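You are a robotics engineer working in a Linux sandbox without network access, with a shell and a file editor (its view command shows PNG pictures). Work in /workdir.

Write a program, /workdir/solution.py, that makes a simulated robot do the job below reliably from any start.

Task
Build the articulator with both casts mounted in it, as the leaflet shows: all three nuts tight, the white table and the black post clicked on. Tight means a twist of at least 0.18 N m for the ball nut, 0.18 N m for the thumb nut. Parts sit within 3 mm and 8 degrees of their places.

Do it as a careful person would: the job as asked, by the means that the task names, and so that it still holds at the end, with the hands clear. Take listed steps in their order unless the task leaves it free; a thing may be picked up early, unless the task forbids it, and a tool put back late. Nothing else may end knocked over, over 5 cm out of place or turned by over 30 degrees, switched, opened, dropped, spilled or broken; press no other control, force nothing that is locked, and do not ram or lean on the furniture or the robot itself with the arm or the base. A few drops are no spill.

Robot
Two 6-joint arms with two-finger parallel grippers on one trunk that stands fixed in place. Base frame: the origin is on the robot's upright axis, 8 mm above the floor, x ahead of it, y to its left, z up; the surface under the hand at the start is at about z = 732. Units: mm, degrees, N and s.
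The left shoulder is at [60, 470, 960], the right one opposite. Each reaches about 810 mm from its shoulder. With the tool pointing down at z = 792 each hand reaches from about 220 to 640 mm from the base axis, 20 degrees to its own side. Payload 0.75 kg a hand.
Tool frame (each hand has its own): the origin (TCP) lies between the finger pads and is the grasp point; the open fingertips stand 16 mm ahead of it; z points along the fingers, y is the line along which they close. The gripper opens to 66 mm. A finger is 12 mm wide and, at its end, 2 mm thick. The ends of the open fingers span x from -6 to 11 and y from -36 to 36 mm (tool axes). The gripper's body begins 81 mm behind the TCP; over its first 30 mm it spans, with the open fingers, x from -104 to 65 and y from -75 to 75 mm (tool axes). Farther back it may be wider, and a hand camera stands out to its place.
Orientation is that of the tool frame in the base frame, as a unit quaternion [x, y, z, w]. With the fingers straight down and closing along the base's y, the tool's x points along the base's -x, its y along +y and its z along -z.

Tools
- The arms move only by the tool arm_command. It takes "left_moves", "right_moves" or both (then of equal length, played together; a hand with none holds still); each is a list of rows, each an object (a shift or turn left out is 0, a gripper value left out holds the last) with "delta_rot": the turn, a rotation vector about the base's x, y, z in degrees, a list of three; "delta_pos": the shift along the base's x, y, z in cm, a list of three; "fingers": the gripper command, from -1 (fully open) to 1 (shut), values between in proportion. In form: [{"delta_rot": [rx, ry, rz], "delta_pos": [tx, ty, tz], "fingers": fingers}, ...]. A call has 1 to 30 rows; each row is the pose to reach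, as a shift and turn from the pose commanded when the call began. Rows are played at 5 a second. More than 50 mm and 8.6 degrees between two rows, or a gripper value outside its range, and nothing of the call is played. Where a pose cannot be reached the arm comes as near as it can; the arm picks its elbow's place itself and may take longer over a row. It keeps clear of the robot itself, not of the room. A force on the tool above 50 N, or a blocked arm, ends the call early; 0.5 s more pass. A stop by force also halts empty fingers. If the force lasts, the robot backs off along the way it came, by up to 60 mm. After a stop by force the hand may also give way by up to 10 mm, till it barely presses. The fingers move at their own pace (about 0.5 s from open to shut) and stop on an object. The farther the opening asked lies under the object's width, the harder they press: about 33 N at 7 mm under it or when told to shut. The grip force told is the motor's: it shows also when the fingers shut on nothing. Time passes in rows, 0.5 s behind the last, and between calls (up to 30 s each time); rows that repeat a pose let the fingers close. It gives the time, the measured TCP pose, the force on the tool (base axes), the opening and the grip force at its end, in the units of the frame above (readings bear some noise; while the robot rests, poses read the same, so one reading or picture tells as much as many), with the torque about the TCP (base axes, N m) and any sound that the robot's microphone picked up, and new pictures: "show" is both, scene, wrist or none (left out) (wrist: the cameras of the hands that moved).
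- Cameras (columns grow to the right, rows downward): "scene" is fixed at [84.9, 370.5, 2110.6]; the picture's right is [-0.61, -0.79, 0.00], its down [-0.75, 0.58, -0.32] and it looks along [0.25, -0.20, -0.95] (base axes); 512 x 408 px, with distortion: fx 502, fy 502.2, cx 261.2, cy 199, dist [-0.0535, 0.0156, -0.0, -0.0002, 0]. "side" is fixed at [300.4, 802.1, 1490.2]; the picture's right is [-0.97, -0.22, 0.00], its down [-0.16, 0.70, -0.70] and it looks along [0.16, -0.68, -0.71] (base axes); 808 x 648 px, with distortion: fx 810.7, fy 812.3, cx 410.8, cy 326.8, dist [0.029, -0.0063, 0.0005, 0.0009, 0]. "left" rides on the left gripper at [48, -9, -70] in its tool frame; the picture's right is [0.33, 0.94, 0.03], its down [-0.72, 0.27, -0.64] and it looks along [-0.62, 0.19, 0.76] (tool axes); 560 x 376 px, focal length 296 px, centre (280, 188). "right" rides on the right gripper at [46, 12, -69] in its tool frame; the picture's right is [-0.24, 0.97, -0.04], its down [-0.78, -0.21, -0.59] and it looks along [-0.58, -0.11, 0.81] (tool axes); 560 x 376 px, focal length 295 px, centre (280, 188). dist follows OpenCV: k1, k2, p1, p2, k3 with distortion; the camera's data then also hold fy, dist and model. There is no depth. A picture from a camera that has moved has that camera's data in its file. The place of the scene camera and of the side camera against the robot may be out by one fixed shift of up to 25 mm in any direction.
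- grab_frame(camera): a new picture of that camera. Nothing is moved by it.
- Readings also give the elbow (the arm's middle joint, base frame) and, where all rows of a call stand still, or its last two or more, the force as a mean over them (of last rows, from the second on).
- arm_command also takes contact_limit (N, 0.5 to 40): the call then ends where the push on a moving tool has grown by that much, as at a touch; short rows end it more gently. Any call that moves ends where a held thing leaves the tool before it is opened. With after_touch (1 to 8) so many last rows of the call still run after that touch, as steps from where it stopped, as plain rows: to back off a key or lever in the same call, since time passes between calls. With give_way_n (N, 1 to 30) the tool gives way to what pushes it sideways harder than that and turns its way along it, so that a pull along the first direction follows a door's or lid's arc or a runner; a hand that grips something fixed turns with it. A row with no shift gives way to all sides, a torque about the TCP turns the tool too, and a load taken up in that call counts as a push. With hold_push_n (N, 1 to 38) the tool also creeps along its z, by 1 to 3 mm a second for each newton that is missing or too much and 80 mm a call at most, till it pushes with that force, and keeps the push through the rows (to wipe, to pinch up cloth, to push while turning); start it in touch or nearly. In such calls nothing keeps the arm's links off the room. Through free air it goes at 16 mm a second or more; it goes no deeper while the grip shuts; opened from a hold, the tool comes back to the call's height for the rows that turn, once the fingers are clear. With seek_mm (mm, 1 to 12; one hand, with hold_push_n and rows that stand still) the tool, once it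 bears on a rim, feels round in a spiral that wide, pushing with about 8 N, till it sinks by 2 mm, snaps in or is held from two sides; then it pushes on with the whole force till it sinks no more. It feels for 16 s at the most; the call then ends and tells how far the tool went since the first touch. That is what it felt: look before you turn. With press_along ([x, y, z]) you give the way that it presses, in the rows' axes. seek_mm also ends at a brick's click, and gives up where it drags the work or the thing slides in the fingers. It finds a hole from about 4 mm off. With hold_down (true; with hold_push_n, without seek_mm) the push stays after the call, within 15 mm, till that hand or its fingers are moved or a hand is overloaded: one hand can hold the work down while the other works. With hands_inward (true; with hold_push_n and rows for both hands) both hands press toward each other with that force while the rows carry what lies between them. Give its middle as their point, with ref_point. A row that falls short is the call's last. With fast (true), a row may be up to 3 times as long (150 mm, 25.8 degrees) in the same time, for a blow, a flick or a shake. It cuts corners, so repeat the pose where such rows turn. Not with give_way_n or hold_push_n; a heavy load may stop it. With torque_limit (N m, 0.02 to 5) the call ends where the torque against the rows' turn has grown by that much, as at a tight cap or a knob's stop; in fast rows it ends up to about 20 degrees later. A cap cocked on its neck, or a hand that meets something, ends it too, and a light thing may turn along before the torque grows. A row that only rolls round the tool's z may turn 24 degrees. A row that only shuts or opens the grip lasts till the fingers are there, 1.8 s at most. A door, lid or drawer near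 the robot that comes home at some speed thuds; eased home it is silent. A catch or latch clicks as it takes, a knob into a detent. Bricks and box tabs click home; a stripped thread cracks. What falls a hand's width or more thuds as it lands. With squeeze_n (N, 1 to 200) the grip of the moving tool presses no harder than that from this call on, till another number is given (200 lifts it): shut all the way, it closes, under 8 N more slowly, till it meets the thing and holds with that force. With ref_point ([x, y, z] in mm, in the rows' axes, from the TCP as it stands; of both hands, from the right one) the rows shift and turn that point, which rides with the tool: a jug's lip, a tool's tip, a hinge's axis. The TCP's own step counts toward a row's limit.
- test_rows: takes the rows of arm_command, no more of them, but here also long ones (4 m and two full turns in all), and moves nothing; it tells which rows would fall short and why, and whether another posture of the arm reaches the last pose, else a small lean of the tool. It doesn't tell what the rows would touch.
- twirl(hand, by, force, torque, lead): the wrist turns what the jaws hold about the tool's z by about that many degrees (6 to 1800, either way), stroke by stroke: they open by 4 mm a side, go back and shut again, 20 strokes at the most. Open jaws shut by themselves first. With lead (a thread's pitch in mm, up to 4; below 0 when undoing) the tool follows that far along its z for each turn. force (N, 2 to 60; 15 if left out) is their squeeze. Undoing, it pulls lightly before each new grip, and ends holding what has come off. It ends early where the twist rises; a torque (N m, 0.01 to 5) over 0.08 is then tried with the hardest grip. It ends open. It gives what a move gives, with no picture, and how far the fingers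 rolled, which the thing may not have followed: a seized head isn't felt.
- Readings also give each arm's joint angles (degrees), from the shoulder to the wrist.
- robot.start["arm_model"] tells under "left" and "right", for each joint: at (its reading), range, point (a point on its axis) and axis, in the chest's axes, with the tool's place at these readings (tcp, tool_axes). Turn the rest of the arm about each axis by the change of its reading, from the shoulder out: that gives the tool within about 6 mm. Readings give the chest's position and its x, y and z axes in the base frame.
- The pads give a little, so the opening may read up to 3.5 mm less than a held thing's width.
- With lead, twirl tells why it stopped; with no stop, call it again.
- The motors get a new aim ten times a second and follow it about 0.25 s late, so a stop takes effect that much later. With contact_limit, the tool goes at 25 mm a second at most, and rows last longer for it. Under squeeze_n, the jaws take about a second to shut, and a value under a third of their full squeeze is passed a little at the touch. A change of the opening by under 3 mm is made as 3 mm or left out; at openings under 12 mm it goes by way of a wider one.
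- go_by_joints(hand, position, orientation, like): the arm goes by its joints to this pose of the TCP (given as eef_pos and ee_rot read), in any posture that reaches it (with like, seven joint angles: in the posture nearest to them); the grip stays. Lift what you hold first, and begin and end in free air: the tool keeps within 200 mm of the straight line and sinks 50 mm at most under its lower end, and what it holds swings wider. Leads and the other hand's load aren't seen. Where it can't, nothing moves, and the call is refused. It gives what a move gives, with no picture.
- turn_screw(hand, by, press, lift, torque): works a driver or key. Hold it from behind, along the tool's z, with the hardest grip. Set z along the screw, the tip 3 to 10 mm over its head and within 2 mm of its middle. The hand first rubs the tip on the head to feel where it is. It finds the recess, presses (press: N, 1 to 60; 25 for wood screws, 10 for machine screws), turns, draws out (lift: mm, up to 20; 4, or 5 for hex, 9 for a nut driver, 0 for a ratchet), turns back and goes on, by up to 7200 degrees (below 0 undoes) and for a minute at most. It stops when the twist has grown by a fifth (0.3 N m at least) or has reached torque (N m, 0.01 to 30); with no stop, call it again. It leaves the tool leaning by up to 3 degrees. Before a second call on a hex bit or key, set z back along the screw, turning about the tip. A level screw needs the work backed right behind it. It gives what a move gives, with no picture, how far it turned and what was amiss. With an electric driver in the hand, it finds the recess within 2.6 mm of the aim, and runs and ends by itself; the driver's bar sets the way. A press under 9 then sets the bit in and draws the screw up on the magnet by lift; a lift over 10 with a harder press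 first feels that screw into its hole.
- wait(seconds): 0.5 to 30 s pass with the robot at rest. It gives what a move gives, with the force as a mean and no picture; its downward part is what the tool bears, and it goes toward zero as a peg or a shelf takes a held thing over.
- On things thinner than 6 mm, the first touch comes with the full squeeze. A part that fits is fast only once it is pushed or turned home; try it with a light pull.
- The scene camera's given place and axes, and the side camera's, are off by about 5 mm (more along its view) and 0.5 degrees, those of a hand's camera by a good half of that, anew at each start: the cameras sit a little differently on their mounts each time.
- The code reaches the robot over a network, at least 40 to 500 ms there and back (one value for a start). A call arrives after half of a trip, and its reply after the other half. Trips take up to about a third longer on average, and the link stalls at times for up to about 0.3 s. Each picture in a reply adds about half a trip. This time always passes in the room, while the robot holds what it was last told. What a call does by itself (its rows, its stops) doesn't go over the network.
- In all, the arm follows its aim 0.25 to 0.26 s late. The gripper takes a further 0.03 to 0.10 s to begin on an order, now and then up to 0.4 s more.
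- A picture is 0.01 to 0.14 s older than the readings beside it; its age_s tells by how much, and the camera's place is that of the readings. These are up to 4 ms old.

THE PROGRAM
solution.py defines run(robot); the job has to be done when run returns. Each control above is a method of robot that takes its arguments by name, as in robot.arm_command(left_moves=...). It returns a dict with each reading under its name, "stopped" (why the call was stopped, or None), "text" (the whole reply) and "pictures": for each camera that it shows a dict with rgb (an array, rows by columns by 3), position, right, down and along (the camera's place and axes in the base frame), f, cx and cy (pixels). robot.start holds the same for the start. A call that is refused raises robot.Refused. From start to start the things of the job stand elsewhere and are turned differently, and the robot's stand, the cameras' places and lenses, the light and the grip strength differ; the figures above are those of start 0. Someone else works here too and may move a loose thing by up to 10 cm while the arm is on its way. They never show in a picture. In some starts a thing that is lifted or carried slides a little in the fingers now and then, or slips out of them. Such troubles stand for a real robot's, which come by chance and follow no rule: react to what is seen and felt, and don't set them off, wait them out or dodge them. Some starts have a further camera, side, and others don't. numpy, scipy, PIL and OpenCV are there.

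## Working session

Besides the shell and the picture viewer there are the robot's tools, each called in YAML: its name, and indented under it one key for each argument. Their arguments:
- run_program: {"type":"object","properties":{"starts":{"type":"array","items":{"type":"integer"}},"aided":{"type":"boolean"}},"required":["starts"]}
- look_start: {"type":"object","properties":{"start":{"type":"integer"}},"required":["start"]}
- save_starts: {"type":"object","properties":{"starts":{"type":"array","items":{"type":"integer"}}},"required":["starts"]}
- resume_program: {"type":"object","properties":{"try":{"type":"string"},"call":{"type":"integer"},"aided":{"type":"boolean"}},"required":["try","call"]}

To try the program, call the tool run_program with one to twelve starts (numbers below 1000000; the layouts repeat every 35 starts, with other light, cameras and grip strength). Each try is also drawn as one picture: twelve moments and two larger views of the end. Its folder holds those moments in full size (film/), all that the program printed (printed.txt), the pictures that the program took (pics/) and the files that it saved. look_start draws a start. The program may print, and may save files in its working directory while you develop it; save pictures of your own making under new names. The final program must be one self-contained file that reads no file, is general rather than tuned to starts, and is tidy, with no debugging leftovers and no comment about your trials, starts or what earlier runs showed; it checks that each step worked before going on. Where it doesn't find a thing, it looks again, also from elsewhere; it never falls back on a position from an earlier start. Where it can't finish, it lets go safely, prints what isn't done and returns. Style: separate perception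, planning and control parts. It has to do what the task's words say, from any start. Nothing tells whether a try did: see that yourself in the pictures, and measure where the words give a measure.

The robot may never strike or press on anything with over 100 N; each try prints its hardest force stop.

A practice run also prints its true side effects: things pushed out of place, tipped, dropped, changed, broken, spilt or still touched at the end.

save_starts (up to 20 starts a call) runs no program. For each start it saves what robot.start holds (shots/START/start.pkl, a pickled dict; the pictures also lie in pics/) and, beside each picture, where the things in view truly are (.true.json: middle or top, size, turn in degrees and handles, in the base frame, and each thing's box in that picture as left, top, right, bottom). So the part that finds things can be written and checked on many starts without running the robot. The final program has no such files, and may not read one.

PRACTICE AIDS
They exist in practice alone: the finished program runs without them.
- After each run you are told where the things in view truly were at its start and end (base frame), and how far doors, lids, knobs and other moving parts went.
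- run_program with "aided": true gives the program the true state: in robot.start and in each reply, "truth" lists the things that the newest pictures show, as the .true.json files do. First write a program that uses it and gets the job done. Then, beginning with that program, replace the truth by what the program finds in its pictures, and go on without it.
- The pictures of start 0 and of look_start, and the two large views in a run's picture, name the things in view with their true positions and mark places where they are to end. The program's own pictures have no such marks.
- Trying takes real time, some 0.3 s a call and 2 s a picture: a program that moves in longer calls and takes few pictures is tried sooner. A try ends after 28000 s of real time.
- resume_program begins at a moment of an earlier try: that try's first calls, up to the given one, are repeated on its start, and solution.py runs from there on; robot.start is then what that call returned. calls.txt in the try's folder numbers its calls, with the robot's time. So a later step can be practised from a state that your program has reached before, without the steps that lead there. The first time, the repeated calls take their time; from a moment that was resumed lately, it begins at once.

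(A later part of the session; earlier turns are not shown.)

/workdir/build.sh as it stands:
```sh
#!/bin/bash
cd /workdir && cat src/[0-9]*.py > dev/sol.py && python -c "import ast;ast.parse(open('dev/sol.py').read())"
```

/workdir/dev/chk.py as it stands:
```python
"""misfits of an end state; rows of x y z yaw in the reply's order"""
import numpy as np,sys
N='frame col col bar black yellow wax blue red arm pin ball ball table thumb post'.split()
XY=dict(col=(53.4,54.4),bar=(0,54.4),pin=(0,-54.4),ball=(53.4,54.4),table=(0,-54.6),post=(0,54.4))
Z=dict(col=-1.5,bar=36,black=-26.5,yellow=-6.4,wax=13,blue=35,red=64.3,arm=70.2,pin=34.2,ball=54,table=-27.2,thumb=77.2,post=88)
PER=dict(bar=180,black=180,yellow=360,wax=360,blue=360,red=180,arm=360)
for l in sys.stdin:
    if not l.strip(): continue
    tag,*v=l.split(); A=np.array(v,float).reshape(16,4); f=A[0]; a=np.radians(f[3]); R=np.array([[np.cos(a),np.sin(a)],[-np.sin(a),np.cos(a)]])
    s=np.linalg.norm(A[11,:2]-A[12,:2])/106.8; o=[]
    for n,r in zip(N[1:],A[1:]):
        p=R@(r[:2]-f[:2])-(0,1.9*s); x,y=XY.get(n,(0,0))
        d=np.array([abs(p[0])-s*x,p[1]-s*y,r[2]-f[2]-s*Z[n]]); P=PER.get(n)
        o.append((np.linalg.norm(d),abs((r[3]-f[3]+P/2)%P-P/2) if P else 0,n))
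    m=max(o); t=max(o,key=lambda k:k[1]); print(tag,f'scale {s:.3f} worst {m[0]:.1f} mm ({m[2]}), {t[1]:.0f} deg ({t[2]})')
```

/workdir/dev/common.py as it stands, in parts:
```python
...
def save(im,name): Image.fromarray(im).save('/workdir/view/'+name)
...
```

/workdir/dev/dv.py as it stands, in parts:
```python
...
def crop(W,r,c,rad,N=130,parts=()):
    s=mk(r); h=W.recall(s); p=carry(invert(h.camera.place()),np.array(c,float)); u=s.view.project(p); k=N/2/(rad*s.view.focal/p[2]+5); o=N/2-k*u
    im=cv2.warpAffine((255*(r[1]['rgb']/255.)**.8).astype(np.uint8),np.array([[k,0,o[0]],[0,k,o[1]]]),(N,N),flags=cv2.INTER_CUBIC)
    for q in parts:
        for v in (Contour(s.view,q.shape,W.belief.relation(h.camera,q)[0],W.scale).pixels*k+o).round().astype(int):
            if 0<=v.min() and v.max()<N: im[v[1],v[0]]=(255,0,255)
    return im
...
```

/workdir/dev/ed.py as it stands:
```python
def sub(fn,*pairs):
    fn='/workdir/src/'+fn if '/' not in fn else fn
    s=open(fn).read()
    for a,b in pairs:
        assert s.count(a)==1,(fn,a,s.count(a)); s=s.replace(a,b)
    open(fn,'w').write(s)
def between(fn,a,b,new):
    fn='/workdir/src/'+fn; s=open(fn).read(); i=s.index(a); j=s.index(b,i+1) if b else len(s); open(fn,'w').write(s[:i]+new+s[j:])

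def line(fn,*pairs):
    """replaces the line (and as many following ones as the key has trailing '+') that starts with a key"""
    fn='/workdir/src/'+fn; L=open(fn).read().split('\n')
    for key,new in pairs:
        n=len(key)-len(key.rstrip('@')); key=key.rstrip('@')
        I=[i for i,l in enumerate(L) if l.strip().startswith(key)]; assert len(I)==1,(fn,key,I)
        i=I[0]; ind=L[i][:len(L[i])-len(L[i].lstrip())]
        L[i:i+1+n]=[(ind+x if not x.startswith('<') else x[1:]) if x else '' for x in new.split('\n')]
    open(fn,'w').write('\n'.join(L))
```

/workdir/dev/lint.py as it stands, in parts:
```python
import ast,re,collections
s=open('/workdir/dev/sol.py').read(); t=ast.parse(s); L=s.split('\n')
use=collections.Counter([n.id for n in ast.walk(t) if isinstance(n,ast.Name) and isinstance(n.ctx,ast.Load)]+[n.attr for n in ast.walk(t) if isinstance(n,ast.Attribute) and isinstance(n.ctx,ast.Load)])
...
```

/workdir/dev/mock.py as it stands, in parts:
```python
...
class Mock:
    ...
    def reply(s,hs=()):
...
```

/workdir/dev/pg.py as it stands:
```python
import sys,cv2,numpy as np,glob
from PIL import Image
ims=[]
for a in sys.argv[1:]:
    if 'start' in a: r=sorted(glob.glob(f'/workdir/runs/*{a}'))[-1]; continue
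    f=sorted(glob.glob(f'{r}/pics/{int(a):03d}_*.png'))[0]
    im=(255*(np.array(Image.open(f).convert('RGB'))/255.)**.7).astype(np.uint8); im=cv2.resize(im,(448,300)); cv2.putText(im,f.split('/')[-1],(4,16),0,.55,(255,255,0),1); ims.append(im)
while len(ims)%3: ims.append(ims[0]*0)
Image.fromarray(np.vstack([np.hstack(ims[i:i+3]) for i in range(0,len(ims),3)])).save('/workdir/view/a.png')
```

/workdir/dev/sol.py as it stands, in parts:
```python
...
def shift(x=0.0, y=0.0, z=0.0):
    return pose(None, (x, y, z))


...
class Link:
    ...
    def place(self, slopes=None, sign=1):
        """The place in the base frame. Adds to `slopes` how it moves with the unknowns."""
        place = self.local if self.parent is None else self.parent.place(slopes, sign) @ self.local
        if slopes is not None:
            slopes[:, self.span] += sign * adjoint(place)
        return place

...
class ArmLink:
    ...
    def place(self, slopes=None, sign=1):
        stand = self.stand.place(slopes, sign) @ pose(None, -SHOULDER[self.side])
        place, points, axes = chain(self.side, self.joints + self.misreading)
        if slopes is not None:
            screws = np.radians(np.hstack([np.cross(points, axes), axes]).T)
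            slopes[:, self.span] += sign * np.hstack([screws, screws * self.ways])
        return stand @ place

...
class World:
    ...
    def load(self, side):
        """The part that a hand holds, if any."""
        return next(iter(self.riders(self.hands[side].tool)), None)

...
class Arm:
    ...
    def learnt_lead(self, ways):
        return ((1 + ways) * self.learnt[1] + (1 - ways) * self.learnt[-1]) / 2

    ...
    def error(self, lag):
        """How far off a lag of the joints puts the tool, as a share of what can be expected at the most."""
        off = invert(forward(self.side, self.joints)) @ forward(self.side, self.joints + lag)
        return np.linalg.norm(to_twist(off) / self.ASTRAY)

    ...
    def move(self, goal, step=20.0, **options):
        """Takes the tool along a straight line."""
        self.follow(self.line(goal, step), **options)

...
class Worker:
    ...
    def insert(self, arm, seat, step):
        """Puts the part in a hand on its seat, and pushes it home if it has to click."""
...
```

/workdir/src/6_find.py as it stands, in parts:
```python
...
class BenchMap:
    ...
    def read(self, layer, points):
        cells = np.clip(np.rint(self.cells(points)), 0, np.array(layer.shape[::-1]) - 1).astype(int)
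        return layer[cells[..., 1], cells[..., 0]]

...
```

```bash
cd /workdir && cmp dev/sol.py solution.py && cd dev && OPENBLAS_NUM_THREADS=1 python chk.py <<'E'
213 441 -118 797 177 492 -178 795 166 383 -173 795 -73 438 -175 834 177 441 -120 770 177 440 -120 791 177 441 -120 810 176 441 -120 833 176 441 -120 863 -4 441 -120 869 178 443 -64 832 -119 383 -173 852 46 493 -178 852 76 443 -64 769 -115 441 -120 876 26 439 -175 887 -124
214 344 80 790 42 346 156 788 -97 269 86 788 4 307 121 825 -138 343 82 763 42 342 82 783 41 342 82 802 40 342 82 824 40 342 82 853 -140 342 82 859 42 378 43 823 -50 346 156 843 -106 268 86 843 31 378 42 763 -124 342 82 866 118 306 122 876 41
215 364 -43 791 57 286 -57 790 15 345 33 790 -117 316 -12 828 57 362 -43 764 56 362 -42 785 56 362 -42 804 56 362 -42 827 55 363 -42 857 -124 362 -41 863 58 410 -71 826 -63 346 33 846 -159 287 -57 846 -141 408 -72 763 -94 363 -42 869 172 316 -12 881 -72
216 345 80 783 -1 399 135 781 108 292 137 781 -99 346 136 819 -1 345 82 756 179 345 82 777 -1 345 82 796 -2 344 82 818 -3 344 81 848 -3 344 82 854 -1 343 26 817 179 399 136 837 65 292 137 837 168 344 27 755 94 344 81 861 -20 345 136 872 -141
217 328 -112 787 90 270 -58 786 -3 271 -167 786 66 271 -112 824 90 327 -112 760 90 326 -112 781 89 326 -112 801 88 327 -113 823 87 327 -112 854 88 326 -112 860 90 382 -112 822 -136 270 -58 843 7 271 -167 843 63 382 -112 759 -173 327 -112 867 -83 271 -112 878 87
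218 403 -91 794 160 332 -126 792 99 434 -164 792 134 383 -145 831 -21 402 -93 766 -20 402 -93 787 160 402 -93 807 159 402 -93 830 158 402 -93 860 -21 402 -94 866 160 422 -41 829 71 332 -126 849 146 434 -164 849 125 421 -40 766 -43 402 -93 873 -11 383 -145 884 -174
E
cd ..; python - <<'E'
from PIL import Image
import glob
ims=[Image.open(f).crop((0,600,640,1000)) for f in sorted(glob.glob('runs/06[56]_start*/film.png'))]
o=Image.new('RGB',(3*500,4*400))
for i,m in enumerate(ims): o.paste(m.crop((70,0,570,400)),(i%3*500,i//3*400))
o.resize((1275,1360)).save('view/a.png')
E
cat src/8_control.py
```

```text
213 scale 1.031 worst 1.6 mm (post), 1 deg (wax)
214 scale 0.981 worst 1.5 mm (pin), 2 deg (wax)
215 scale 1.008 worst 1.9 mm (pin), 2 deg (blue)
216 scale 1.002 worst 1.8 mm (pin), 2 deg (blue)
217 scale 1.021 worst 1.7 mm (red), 3 deg (blue)
218 scale 1.019 worst 1.3 mm (arm), 2 deg (blue)

# ======================================================================================
# Control
# ======================================================================================

class Trouble(Exception):
    """A step did not come off as it should."""


STROKE = 165.0  # the tool rolls from minus this to this while it turns a nut
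THREAD_PITCH = 1.0


class Arm:
    """Drives one arm. Its joints are soft and stick, so each aim leads its joint by a learnt angle."""

    LINK_WEIGHTS = (7.8, 7.4, 8.3)  # N: upper arm, forearm, hand
    SAG = np.array([0.0, 0.145, 0.105, 0.65, 0.35, 0.0])  # degrees for each N m of the arm's own weight
    SOFTNESS = np.array([0.29, 0.29, 0.19, 1.3, 0.62, 1.44])  # degrees for each N m of a load
    STICTION = np.array([0.15, 0.6, 0.18, 0.14, 0.18, 0.19])  # degrees
    LIFT = np.array([0.0, -0.2, 0.0, 0.0, 0.0, 0.0])  # degrees: the shoulder rubs harder on its way up
    NEGLIGIBLE = np.array([0.012, 0.03, 0.02, 0.04, 0.04, 0.12])  # degrees
    ASTRAY = spread(12.0, 2.5)  # a tool that ends farther off than this is blocked, or a row fell short

    def __init__(self, robot, hand):
        self.robot, self.hand, self.side, self.partner = robot, hand, hand.side, None
        self.joints = joint_reading(robot.start, self.side)
        self.ways = np.zeros(6)
        self.burden, self.pace, self.clicked = 0.0, 1.0, False
        self.learnt = {way: np.zeros(6) for way in (-1, 1)}
        self.aim = self.joints + self.lead(self.joints, self.ways)
        self.take_reply(robot.start)

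    @property
    def tool(self):
        self.hand.take_posture(self.joints, self.ways, self.opening)
        return self.hand.tool.place()

    @property
    def twist(self):
        """The torque against tightening, in N m."""
        return self.reply[f"{self.side}_torque"][2]

    def take_reply(self, reply):
        joints = joint_reading(reply, self.side)
        self.ways = np.where(np.abs(joints - self.joints) > 0.2, np.sign(joints - self.joints), self.ways)
        self.reply, self.joints, self.opening = reply, joints, reply[f"{self.side}_gripper_width"]
        self.hand.take_posture(self.joints, self.ways, self.opening)

    def weight_torques(self, joints):
        tool, points, axes = chain(self.side, joints)
        centres = (points[1] + points[2]) / 2, (points[2] + points[3]) / 2, carry(tool, np.array([-5.0, 0, -105.0]))
        torques = np.zeros(6)
        for weight, centre, count in zip(self.LINK_WEIGHTS, centres, (2, 3, 6)):
            torques[:count] -= weight * np.cross(axes, centre - points)[:count, 2] / 1000
        return torques

    def learnt_lead(self, ways):
        return ((1 + ways) * self.learnt[1] + (1 - ways) * self.learnt[-1]) / 2

    def lead(self, joints, ways):
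        """How far the aim has to lie from the joints to turn them these ways, or to leave them at rest."""
        weight = self.weight_torques(joints)
        return (ways * (self.STICTION + 0.06 * np.abs(weight)) - self.SAG * weight + self.LIFT + self.learnt_lead(ways)
                - self.burden * self.give(joints, FINGERTIP))

    def give(self, joints, point):
        """How far the joints yield to each newton that bears down on a point which rides with the tool."""
        tool, points, axes = chain(self.side, joints)
        return -self.SOFTNESS * np.cross(axes, carry(tool, point) - points)[:, 2] / 1000

    def thrust(self, joints, force, point):
        """The lead with which the joints push such a point straight down."""
        return self.lead(joints, np.array([0, 1, 1, 0, 0, 0]) * min(1.0, force / 5)) + force * self.give(joints, point)

    def slack_aim(self):
        """The aim with which the arm stays where it is and presses on nothing. A stop leaves it so."""
        return self.joints - self.SAG * self.weight_torques(self.joints)

    def rows_between(self, first, last, speed):
        step = to_twist(invert(forward(self.side, first)) @ forward(self.side, last))
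        turn = max(np.degrees(np.linalg.norm(step[3:])), abs(last[5] - first[5]))
        count = int(max(np.linalg.norm(step[:3]) / 49, turn / 8.5) / speed) + 1
        if count == 1:
            return [last]
        aims = np.linspace(first, last, count + 1 + count // 8)
        return [row for pair in zip(aims, aims[1:]) for row in self.rows_between(*pair, speed)]

    def play(self, aims, opening=None, **options):
        """Sends the aims, with as many rows between them as the robot's limits ask for."""
        speed = 2.5 if options.get("fast") else self.pace
        rows = [row for pair in zip([self.aim, *aims], aims) for row in self.rows_between(*pair, speed)]
        grip = {} if opening is None else {"fingers": float(np.clip(1 - 2 * opening / FULL_OPENING, -1, 1))}
        show = options.pop("show", "none")
        while rows:
            batch, rows = rows[:30], rows[30:]
            origin = forward(self.side, self.aim)
            moves = [dict(delta_pos=((tool[:3, 3] - origin[:3, 3]) / 10).tolist(),
                          delta_rot=np.degrees(to_twist(pose(tool[:3, :3] @ origin[:3, :3].T))[3:]).tolist(), **grip)
                     for tool in (forward(self.side, aim) for aim in batch)]
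            try:
                reply = self.robot.arm_command(**{f"{self.side}_moves": moves}, **options,
                                               show="none" if rows else show)
            except self.robot.Refused as refusal:
                raise Trouble(f"a move was refused: {refusal}") from refusal
            self.clicked |= any(sound in reply["text"].partition("heard")[2] for sound in ("snap", "click"))
            for arm in (self, self.partner):
                arm.take_reply(reply)
                if reply["stopped"]:
                    arm.aim = arm.slack_aim()
            if reply["stopped"]:
                return False
            self.aim = batch[-1]
        return True

    def follow(self, path, free=True, rest=2, push=0.0, **options):
        """Takes the joints along a path. In free air, it learns the lead from where they end."""
        start, aims = self.joints, []
        for before, joints in zip([start, *path], path):
            ways = np.sign(joints - before) * (np.abs(joints - before) > self.NEGLIGIBLE)
            aims.append(joints + self.lead(joints, ways) + push * self.give(joints, FINGERTIP))
        if not self.play(aims + aims[-1:] * rest, **options):
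            raise Trouble(f"the {self.side} arm was stopped: {self.reply['stopped']}")
        if not free or not rest:
            return
        lag = path[-1] - self.joints
        if self.error(lag + self.learnt_lead(ways)) < 1:
            for way in self.learnt:
                self.learnt[way] += np.where(ways == way, 0.25, 0.08 * np.abs(ways)) * lag
            return
        self.start_afresh()
        self.follow(path[-1:], False, rest, **options)
        if self.error(path[-1] - self.joints) > 1.4:
            self.start_afresh()
            raise Trouble(f"something is in the way of the {self.side} hand")

    def error(self, lag):
        """How far off a lag of the joints puts the tool, as a share of what can be expected at the most."""
        off = invert(forward(self.side, self.joints)) @ forward(self.side, self.joints + lag)
        return np.linalg.norm(to_twist(off) / self.ASTRAY)

    def start_afresh(self):
        """Forgets the learnt leads, and twitches till friction stops the call: that puts the aim where the arm is."""
        self.learnt = {way: np.zeros(6) for way in (-1, 1)}
        self.play([self.aim + (0, -0.3, -0.6, 0, 0.6, 0), self.aim] * 3, contact_limit=0.5)

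    def joints_for(self, tool):
        joints = self.hand.joints_near(tool)
        if np.linalg.norm(self.hand.tool_at(joints)[:3, 3] - tool[:3, 3]) > 40:
            raise Trouble(f"the {self.side} arm cannot reach that far")
        return joints

    def line(self, goal, step):
        start = self.tool
        twist = to_twist(invert(start) @ goal)
        count = int(max(np.linalg.norm(twist[:3]) / step, np.degrees(np.linalg.norm(twist[3:])) / 7.5)) + 1
        return [self.joints_for(start @ from_twist(twist * k / count)) for k in range(1, count + 1)]

    def move(self, goal, step=20.0, **options):
        """Takes the tool along a straight line."""
        self.follow(self.line(goal, step), **options)

    def miss(self, goal, point):
        """How far a point that rides with the tool is from where it should be."""
        return carry(self.tool, point) - carry(goal, point)

    def settle(self, goal, point, tolerance, tries=6):
        """Brings a point that rides with the tool right over its place."""
        for _ in range(tries):
            miss = self.miss(goal, point)
            if np.linalg.norm(miss[:2]) < tolerance and abs(miss[2]) < 0.5 + 2 * tolerance:
                break
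            self.move(goal)

    def shot(self):
        """A picture from where the arm rests."""
        if self.side not in (self.reply.get("pictures") or {}):
            self.play([self.aim], show="wrist")
        return Shot(self.side, View(self.reply["pictures"][self.side]), self.joints, self.ways, self.opening)

    def grip(self, opening, **options):
        return self.play([self.aim] * 2, opening, **options)

    def relax(self):
        """Stops pressing, but does not turn back."""
        self.burden, self.pace, self.clicked = 0.0, 1.0, False
        self.play([np.append((self.joints + self.lead(self.joints, np.zeros(6)))[:5], self.aim[5])] * 2)

    def lift(self, height, pace):
        """Lifts a load that is to be carried at a share of the full pace, and learns its weight from the arm's sag."""
        goal, self.pace = shift(z=height) @ self.tool, pace
        self.move(goal, 8, free=False, show="wrist")
        loaded = forward(self.side, self.joints + self.give(self.joints, FINGERTIP))
        each = loaded[2, 3] - forward(self.side, self.joints)[2, 3]
        self.burden = np.clip((self.miss(goal, FINGERTIP)[2] + 1.0) / each, 0, 2 / pace)

    def wiggle(self, goal, point):
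        """Rubs a point that rides with the tool round in a small spiral over its goal, so that a hole finds its peg."""
        tool = shift(z=self.miss(goal, point)[2]) @ goal
        about = pose(None, carry(tool, point))
        rubs = [pose(rot_z(1.5 * np.sin(phase / 35)), rot_z(phase) @ (0.6 + phase / 450, 0, 0))
                for phase in range(0, 1080, 40)]
        self.follow([self.joints_for(about @ rub @ invert(about) @ tool) for rub in rubs], free=False, rest=0, push=3.5)

    def press(self, force, point=FINGERTIP):
        return self.play([self.joints + self.thrust(self.joints, force, point)] * 3)

    def push_home(self, point, forces):
        """Pushes harder and harder till a click is heard."""
        height = self.tool[2, 3]
        for force in forces:
            if self.clicked or self.tool[2, 3] < height - 7 or not self.press(force, point):
                break

    def withdraw(self):
        self.relax()
        self.move(shift(z=6) @ self.tool, 3, rest=0)
        self.move(self.tool @ shift(z=-55), 12, show="wrist")

    def tug(self):
        """Pulls lightly upward. Tells whether what the hand holds is fast."""
        height = self.tool[2, 3]
        self.move(shift(z=8) @ self.tool, 4, free=False)
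        return self.tool[2, 3] < height + 5.5

    def descend(self, depth):
        """Lowers the tool by a depth at most, till it or its load rests on something."""
        start = self.tool
        for goal in (shift(z=-drop) @ start for drop in np.arange(8, depth, 8)):
            self.move(goal, 4, free=False)
            if self.miss(goal, FINGERTIP)[2] > 5:
                break

    def spin(self, start, angles, force, point, **options):
        """Turns the tool from a posture about the line through the wrist and a point, and pushes that point down."""
        tool, points, _ = chain(self.side, start)
        wrist, axis = pose(None, points[3]), unit(carry(tool, point) - points[3])
        path = [inverse(self.side, wrist @ from_twist([0, 0, 0, *np.radians(angle) * axis]) @ invert(wrist) @ tool)
                for angle in angles]
        return self.play([joints + self.thrust(joints, force, point) for joints in path], **options)

    def upright_at(self, point, roll):
        """The tool pose that has the nut pad at a point, with the last joint at an angle."""
        yaw = heading(point - SHOULDER[self.side]) - roll - self.hand.arm.misreading[5]
        rotation = pointing_down(yaw, np.degrees(NUT_PAD[0] / (WRIST_TO_TOOL + NUT_PAD[2])))
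        return pose(rotation, point - rotation @ NUT_PAD)
```

View /workdir/view/a.png

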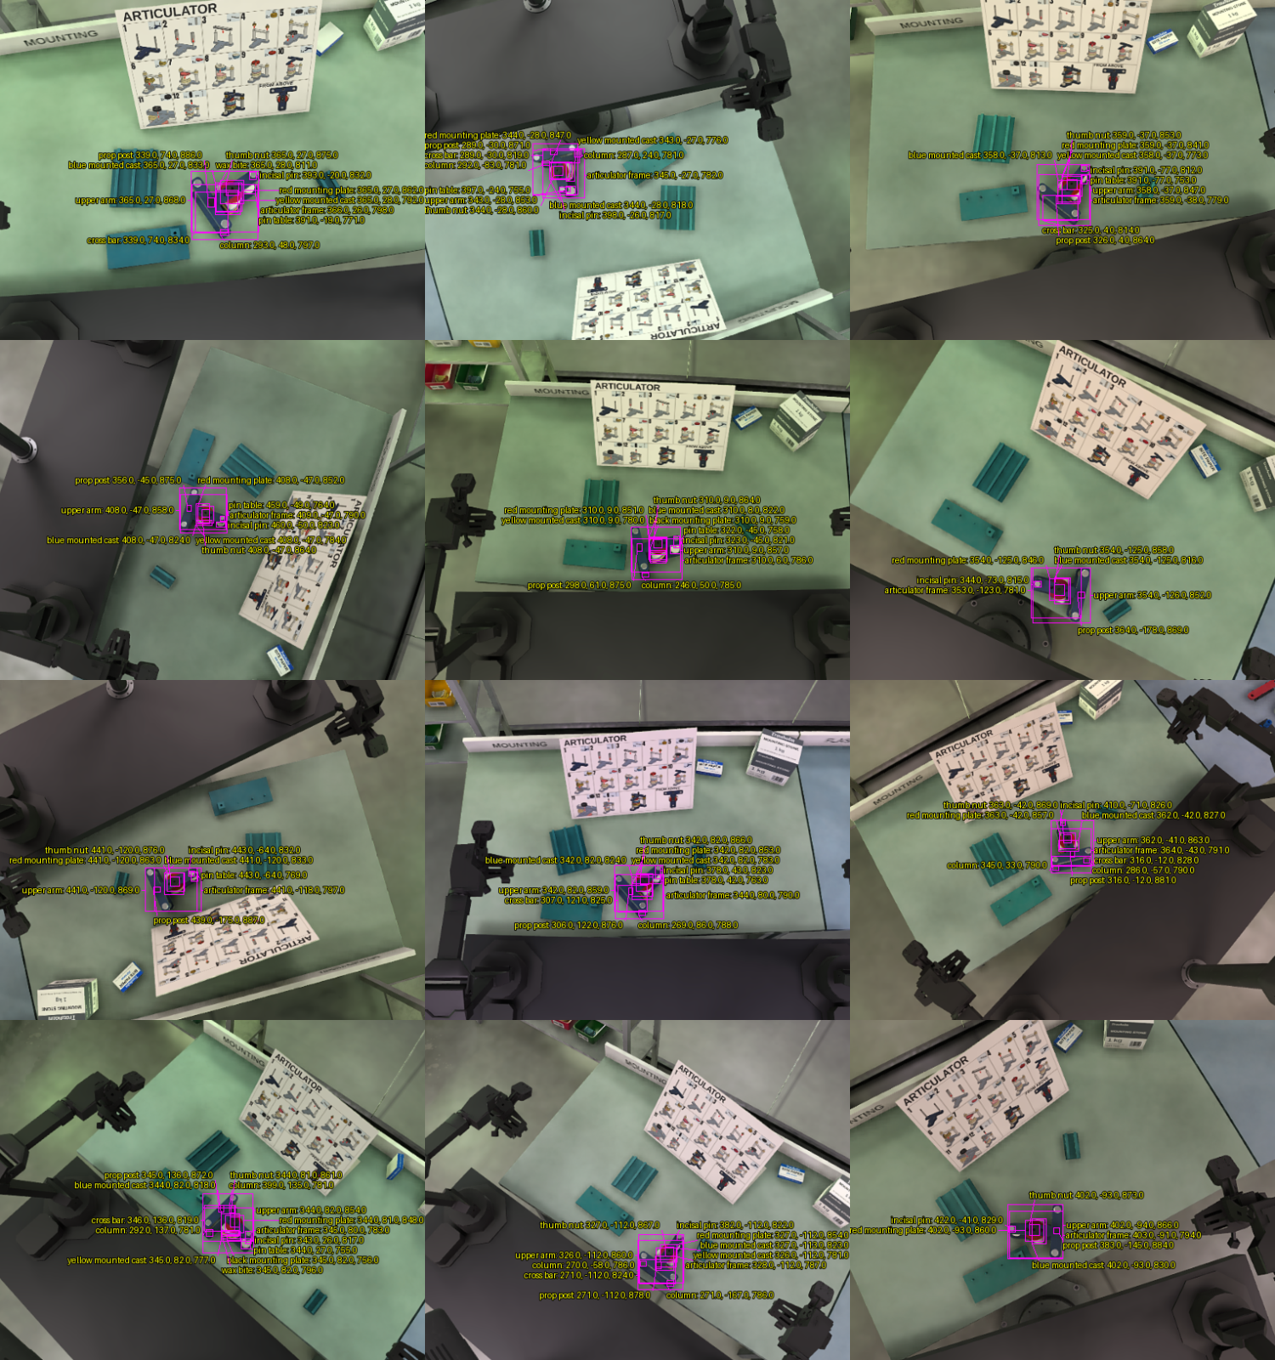

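View /workdir/runs/066_start217/film.png

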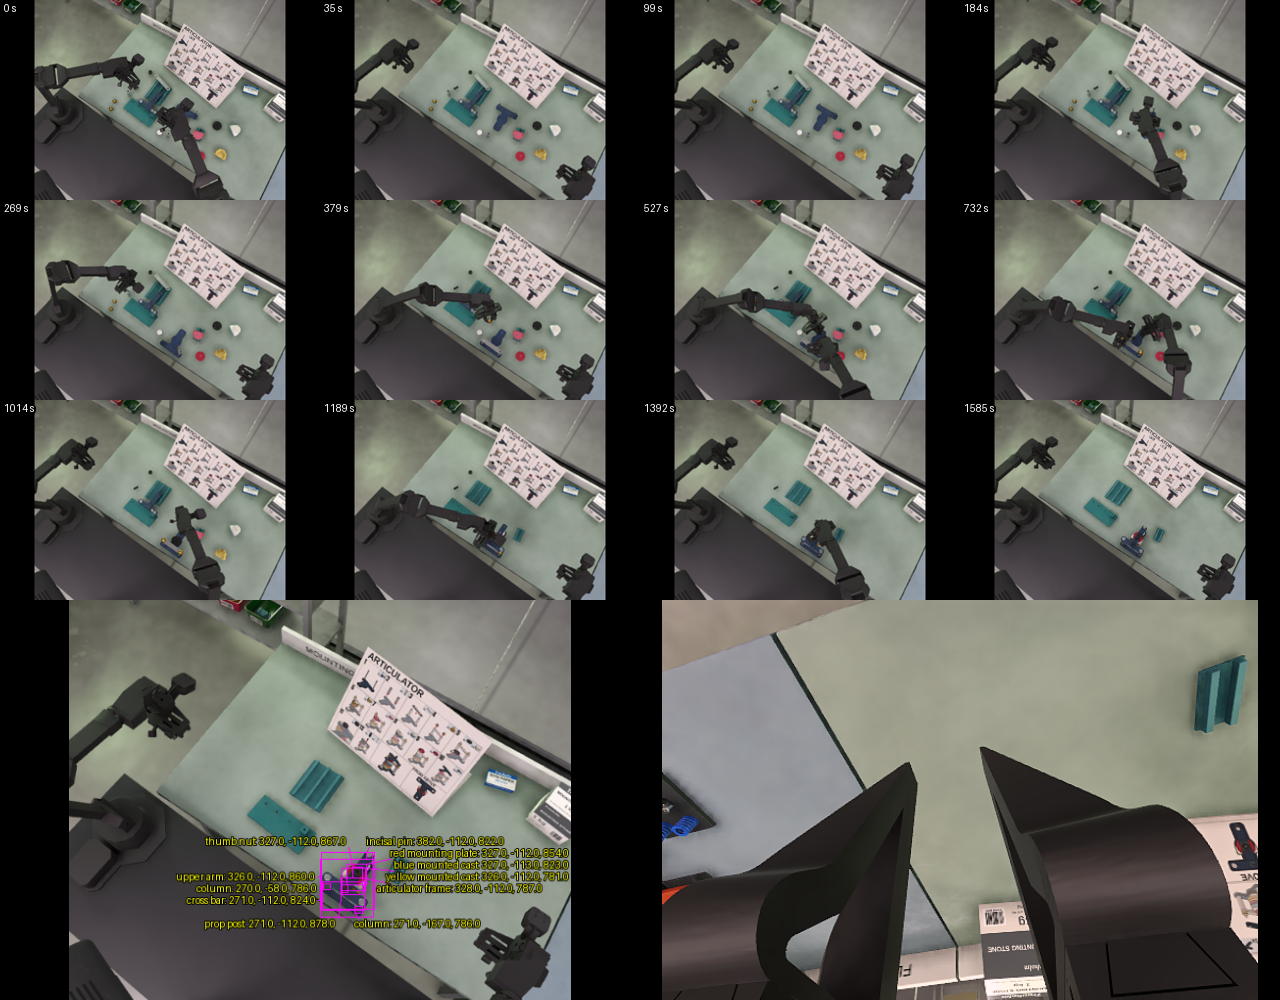

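```bash
cd /workdir && grep -v "arm_command$" runs/066_start217/calls.txt | head; python - <<'E'
import json,glob
o=[]
for f in sorted(glob.glob('runs/066_start217/pics/*_left.json')):
    d=json.load(open(f)); n=f.split('/')[-1][:3]
    if int(n)>35: o.append(n+':'+','.join(f'{v:.0f}' for v in d['position']))
print(' '.join(o)); print(d.keys())
E
```

```text
036:450,242,928 039:492,306,937 044:417,306,928 098:364,328,921 100:368,328,885 107:364,329,895 111:277,-105,1012 112:278,-105,982 118:276,-106,969 122:278,-102,944 125:571,252,888 126:570,248,852 129:568,246,860 130:246,-41,955 131:247,-41,932 140:248,-41,912 144:248,-33,957 145:231,304,883 147:224,311,848 150:219,314,860 152:408,-39,878 153:410,-39,853 164:418,-28,895 177:399,-71,912 179:392,-104,865 280:401,-74,904 284:257,335,878 285:257,334,842 291:257,335,854 293:290,-105,964 298:290,-105,964 299:290,-101,937 314:290,-105,940 327:290,-103,936 336:290,-104,935 359:290,-103,936 372:290,-104,933 395:288,-104,934 404:289,-104,933 420:277,-12,968 425:277,-12,968 531:368,251,871 532:367,242,835 535:369,237,846 536:245,-25,980 537:245,-26,953 541:246,-25,933 545:244,-11,979 546:555,244,885 547:556,246,847 553:556,244,860 555:392,-64,870 556:391,-65,845 563:392,-67,890 634:300,275,789 635:327,277,765 647:311,274,798 648:303,273,786 649:332,279,763 658:347,278,785 660:435,-8,875 661:430,-5,845 671:463,20,887
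dict_keys(['position', 'right', 'down', 'along', 'f', 'cx', 'cy', 'age_s'])
```

```bash
cd /workdir && python dev/pg.py 066_start217 634 635 647 648 649 658; tail -75 runs/066_start217/calls.txt | head -50 | tr '\n' ';' | sed 's/ arm_command//g'; grep -h "force on the tool" runs/*/log.txt runs/*/printed.txt | cut -c1-150 | sort | uniq -c | tail; grep -l "force on the tool" runs/*/log.txt runs/*/printed.txt
```

```text
579 1425.3 s;580 1430.8 s;581 1432.7 s;582 1434.7 s;583 1435.9 s;584 1437.2 s;585 1438.4 s;586 1439.6 s;587 1440.9 s;588 1442.1 s;589 1443.1 s;590 1444.3 s;591 1445.4 s;592 1446.6 s;593 1448.7 s;594 1458.2 s;595 1459.9 s;596 1461.3 s;597 1462.5 s;598 1464.3 s;599 1465.5 s;600 1466.8 s;601 1468.0 s;602 1469.2 s;603 1471.1 s;604 1477.8 s;605 1482.9 s;606 1484.6 s;607 1485.9 s;608 1487.1 s;609 1488.3 s;610 1489.5 s;611 1490.8 s;612 1492.0 s;613 1493.6 s;614 1494.7 s;615 1496.0 s;616 1498.4 s;617 1503.0 s;618 1509.7 s;619 1511.3 s;620 1513.1 s;621 1515.0 s;622 1516.2 s;623 1518.3 s;624 1522.2 s;625 1524.3 s;626 1525.8 s;627 1527.0 s;628 1529.0 s;      1 Setback: the left arm was stopped: stopped in row 8 (left hand): the force on the tool passed its limit at 50 N (the readings are from after the stop)
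      1 Setback: the right arm was stopped: stopped in row 10 (right hand): the force on the tool passed its limit at 50 N (the readings are from after the st
      1 Setback: the right arm was stopped: stopped in row 12 (right hand): the force on the tool passed its limit at 50 N (the readings are from after the st
      3 Setback: the right arm was stopped: stopped in row 3 (right hand): the force on the tool passed its limit at 50 N (the readings are from after the sto
      1 Setback: the right arm was stopped: stopped in row 4 (right hand): the force on the tool passed its limit at 50 N (the readings are from after the sto
      1 Setback: the right arm was stopped: stopped in row 7 (right hand): the force on the tool passed its limit at 50 N (the readings are from after the sto
      2 Setback: the right arm was stopped: stopped in row 9 (right hand): the force on the tool passed its limit at 50 N (the readings are from after the sto
      1 sol.Trouble: the left arm was stopped: stopped in row 5 (left hand): the force on the tool passed its limit at 50 N (the readings are from after the s
      1 sol.Trouble: the right arm was stopped: stopped in row 4 (right hand): the force on the tool passed its limit at 50 N (the readings are from after the
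      1 sol.Trouble: the right arm was stopped: stopped in row 9 (right hand): the force on the tool passed its limit at 50 N (the readings are from after the
runs/026_start35/log.txt
runs/026_start38/log.txt
runs/026_start43/log.txt
runs/026_start50/log.txt
runs/034_start77/log.txt
runs/034_start83/log.txt
runs/035_start67/log.txt
runs/037_start128/log.txt
runs/037_start132/log.txt
runs/040_start135/log.txt
runs/040_start137/log.txt
runs/040_start138/log.txt
runs/041_start126/log.txt
runs/043_start142/log.txt
runs/043_start145/log.txt
runs/044_start156/log.txt
runs/049_start164/log.txt
runs/049_start165/log.txt
runs/054_start197/log.txt
runs/026_start35/printed.txt
runs/026_start38/printed.txt
runs/026_start50/printed.txt
runs/033_start0/printed.txt
runs/034_start77/printed.txt
runs/034_start83/printed.txt
runs/035_start67/printed.txt
runs/037_start132/printed.txt
runs/040_start138/printed.txt
runs/066_start217/printed.txt
```

View /workdir/view/a.png

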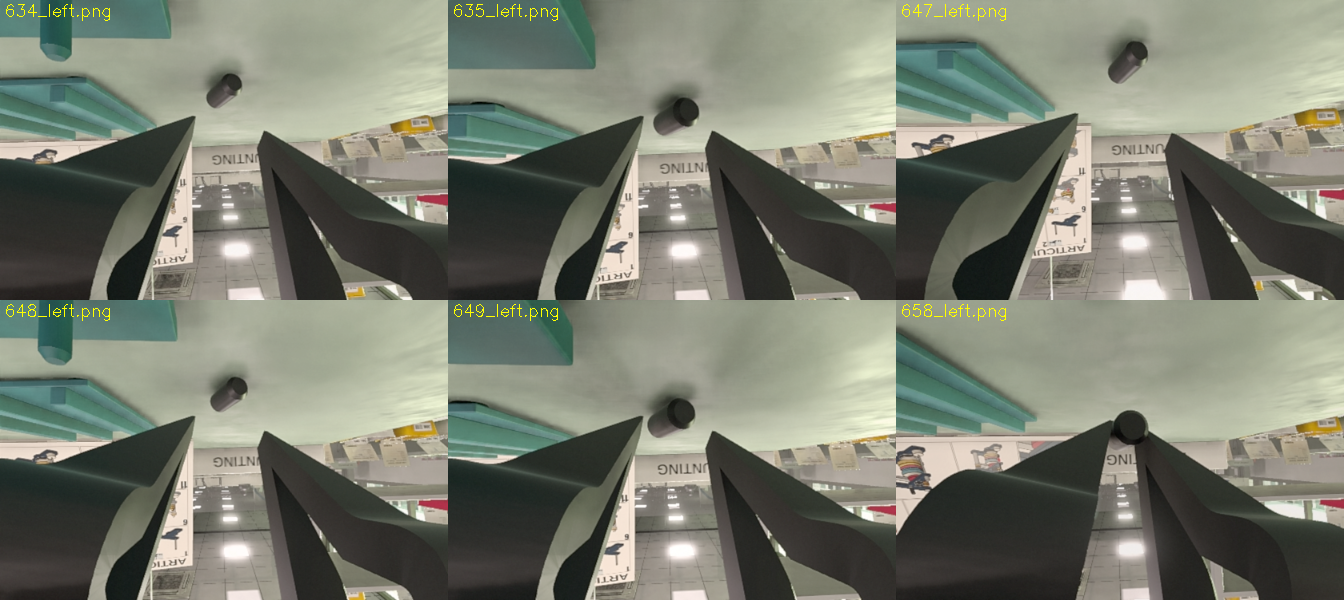

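```bash
cd /workdir && cat > solution.py <<'E'
def run(robot):
    s=robot.start
    print(s['stopped'],[s['left_'+k] for k in ('eef_pos','ee_rot','ft_force','torque','joint angles')])
E
python - <<'E'
import glob,numpy as np
F=[]
for r in glob.glob('runs/05*_start*')+glob.glob('runs/049_start*'):
    try: A=np.loadtxt(r+'/aims.txt'); L=open(r+'/log.txt').read().split('\n')
    except Exception: continue
    if A.ndim<2: continue
    N={int(a[0]):a for a in A}
    for i,l in enumerate(L):
        if ' settle ' in l and int(l.split()[0]) in N:
            a=N[int(l.split()[0])]; F.append((np.linalg.norm(a[15:18]),a[17],r[5:],l.split()[0],l.split('settle')[1],a[15:18],L[i+1][5:40].strip()))
v=np.array([f[0] for f in F]); print(len(v),np.percentile(v,[50,90,99,99.5,99.9]).round(1)); v=np.array([f[1] for f in F]); print(np.percentile(v,[.1,1,10,50,90,99,99.9]).round(1))
for f in sorted(F,key=lambda f:-f[0])[:14]: print(round(f[0]),*f[2:])
E
```

```text
1391 [ 6.6 16.2 21.4 22.7 25.5]
[-10.8  -7.2  -4.9   2.    4.1   5.    5.9]
26 059_start161 97  (0.4 -0.0 0.0) [ 21.3 -13.6  -5.5] settle (0.4 -0.0 0.0)
26 059_start161 97  (0.4 -0.0 0.0) [ 21.3 -13.6  -5.5] shut 21.4 F(5.0 -1.7 0.2) T-0.05 w
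25 050_start179 401  (-0.4 -0.6 -1.3) [ 17.9 -16.5  -5.1] shut 47.3 F(5.9 -4.8 0.1) T0.07 w4
24 049_start166 123  (-0.7 0.1 2.0) [11.8 20.6 -4.4] shut 25.5 F(10.9 20.9 0.2) T0.01 w
23 050_start180 375  (-0.8 0.6 -1.0) [ 15.5 -16.3  -4.5] shut 29.6 F(7.5 -8.5 -0.5) T-0.01
23 049_start163 394  (-0.0 0.2 -1.3) [ 13.2 -18.7  -1.5] look upper arm 0.33 bel (392.1 -29
23 059_start91 91  (0.2 0.7 0.6) [-20.9   8.1   3.6] settle (0.2 0.7 0.6)
23 059_start91 91  (0.2 0.7 0.6) [-20.9   8.1   3.6] shut 21.4 F(-21.2 7.6 4.0) T0.11 w
23 049_start164 399  (-0.0 1.0 -1.8) [  6.9 -21.6  -0.9] shut 24.8 F(-3.7 14.4 -3.5) T-0.06
22 050_start180 700  (0.5 0.4 -0.5) [ 10.5 -19.4   4. ] look incisal pin 0.23 bel (316.5 -
22 059_start165 104  (-0.5 -0.5 1.1) [-15.7 -14.8   4.2] settle (-0.5 -0.5 1.1)
22 059_start165 104  (-0.5 -0.5 1.1) [-15.7 -14.8   4.2] shut 21.0 F(-4.0 -3.5 3.2) T-0.07
22 049_start165 641  (0.7 -0.8 -0.4) [13.8 15.2 -7.1] shut 12.6 F(12.2 15.3 -1.6) T-0.18
21 059_start126 98  (0.0 -0.2 -0.3) [-19.4   8.2   4. ] settle (0.0 -0.2 -0.3)
```

resume_program:
  try: "066_start217"
  call: 587

```text
start 217: the program ran to its end; ended at 1441 s after 0 calls; force stops 0; side effects: none; picture: runs/067_start217/film.png
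truly, at the start (base frame, mm): articulator frame middle [450.0, -65.0, 787.0], turned -86.0 degrees; column middle [391.0, 284.0, 770.0], turned -171.0 degrees; column middle [321.0, -56.0, 770.0], turned 6.0 degrees; cross bar middle [574.0, 167.0, 757.0], turned 76.0 degrees; black mounting plate middle [543.0, -252.0, 744.0], turned 167.0 degrees; yellow mounted cast middle [414.0, -354.0, 755.0], turned 93.0 degrees; wax bite middle [422.0, -192.0, 757.0], turned -72.0 degrees; blue mounted cast middle [578.0, -351.0, 758.0], turned 56.0 degrees; red mounting plate middle [335.0, -268.0, 750.0], turned 90.0 degrees; upper arm middle [448.0, 138.0, 763.0], turned 86.0 degrees; incisal pin middle [363.0, 87.0, 802.0], turned 133.0 degrees; ball nut middle [308.0, 331.0, 749.0], turned 103.0 degrees; ball nut middle [257.0, 318.0, 749.0], turned 115.0 degrees; pin table middle [310.0, -4.0, 743.0], turned 65.0 degrees; thumb nut middle [594.0, 274.0, 743.0], turned 99.0 degrees; prop post middle [455.0, 281.0, 743.0], turned 160.0 degrees
truly, at the end (base frame, mm): articulator frame middle [328.0, -112.0, 787.0], turned 90.0 degrees; column middle [270.0, -58.0, 786.0], turned -3.0 degrees; column middle [271.0, -167.0, 786.0], turned 66.0 degrees; cross bar middle [271.0, -112.0, 824.0], turned 90.0 degrees; black mounting plate middle [327.0, -112.0, 760.0], turned 90.0 degrees; yellow mounted cast middle [326.0, -112.0, 781.0], turned 89.0 degrees; wax bite middle [326.0, -113.0, 801.0], turned 88.0 degrees; blue mounted cast middle [326.0, -113.0, 823.0], turned 86.0 degrees; red mounting plate middle [327.0, -113.0, 854.0], turned 87.0 degrees; upper arm middle [326.0, -113.0, 860.0], turned 89.0 degrees; incisal pin middle [363.0, 87.0, 802.0], turned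 132.0 degrees; ball nut middle [270.0, -58.0, 843.0], turned 7.0 degrees; ball nut middle [271.0, -167.0, 843.0], turned 63.0 degrees; pin table middle [382.0, -112.0, 759.0], turned -173.0 degrees; thumb nut middle [327.0, -113.0, 867.0], turned -84.0 degrees; prop post middle [455.0, 281.0, 743.0], turned 160.0 degrees
None [[422.6, 293.4, 745.0], [0.039, 0.917, 0.052, 0.394], [-33.5, 10.2, 29.8], [-0.23, 0.51, -0.35], [41.1, 34.5, 0.0, 132.1, -122.0, 38.4, 154.2]]
```

```bash
cd /workdir && cp dev/sol.py solution.py
```

```text
(no output)
```

```bash
cd /workdir && cat > /tmp/e.py <<'E'
import sys; sys.path.insert(0,'/workdir/dev')
from ed import sub
sub('8_control.py',('''    def take_reply(self, reply):
''','''    @property
    def grounded(self):
        """Whether the hand rests on something: it is pushed up by more than the joints' friction accounts for."""
        return self.reply[f"{self.side}_ft_force"][2] > 12

    def take_reply(self, reply):
'''),
('''        if self.error(lag + self.learnt_lead(ways)) < 1:
            for way in self.learnt:
                self.learnt[way] += np.where(ways == way, 0.25, 0.08 * np.abs(ways)) * lag
            return
''','''        if self.error(lag + self.learnt_lead(ways)) < 1:
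            if not self.grounded:
                for way in self.learnt:
                    self.learnt[way] += np.where(ways == way, 0.25, 0.08 * np.abs(ways)) * lag
            return
'''),
('''        """Brings a point that rides with the tool right over its place."""
''','''        """Brings a point that rides with the tool right over its place, a little higher if the hand is grounded."""
'''),
('''                break
            self.move(goal)
''','''                break
            self.move(shift(z=1.5 * self.grounded) @ goal)
'''))
E
python /tmp/e.py && ./build.sh && (cd dev && python lint.py) && cp dev/sol.py dev/sol_068.py && cp dev/sol.py solution.py && diff dev/sol_065.py solution.py
```

```text
2903 lines; 0 long
2039a2040,2044
>     @property
>     def grounded(self):
>         """Whether the hand rests on something: it is pushed up by more than the joints' friction accounts for."""
>         return self.reply[f"{self.side}_ft_force"][2] > 12
> 
2124,2125c2129,2131
<             for way in self.learnt:
<                 self.learnt[way] += np.where(ways == way, 0.25, 0.08 * np.abs(ways)) * lag
---
>             if not self.grounded:
>                 for way in self.learnt:
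>                     self.learnt[way] += np.where(ways == way, 0.25, 0.08 * np.abs(ways)) * lag
2164c2170
<         """Brings a point that rides with the tool right over its place."""
---
>         """Brings a point that rides with the tool right over its place, a little higher if the hand is grounded."""
2169c2175
<             self.move(goal)
---
>             self.move(shift(z=1.5 * self.grounded) @ goal)
```

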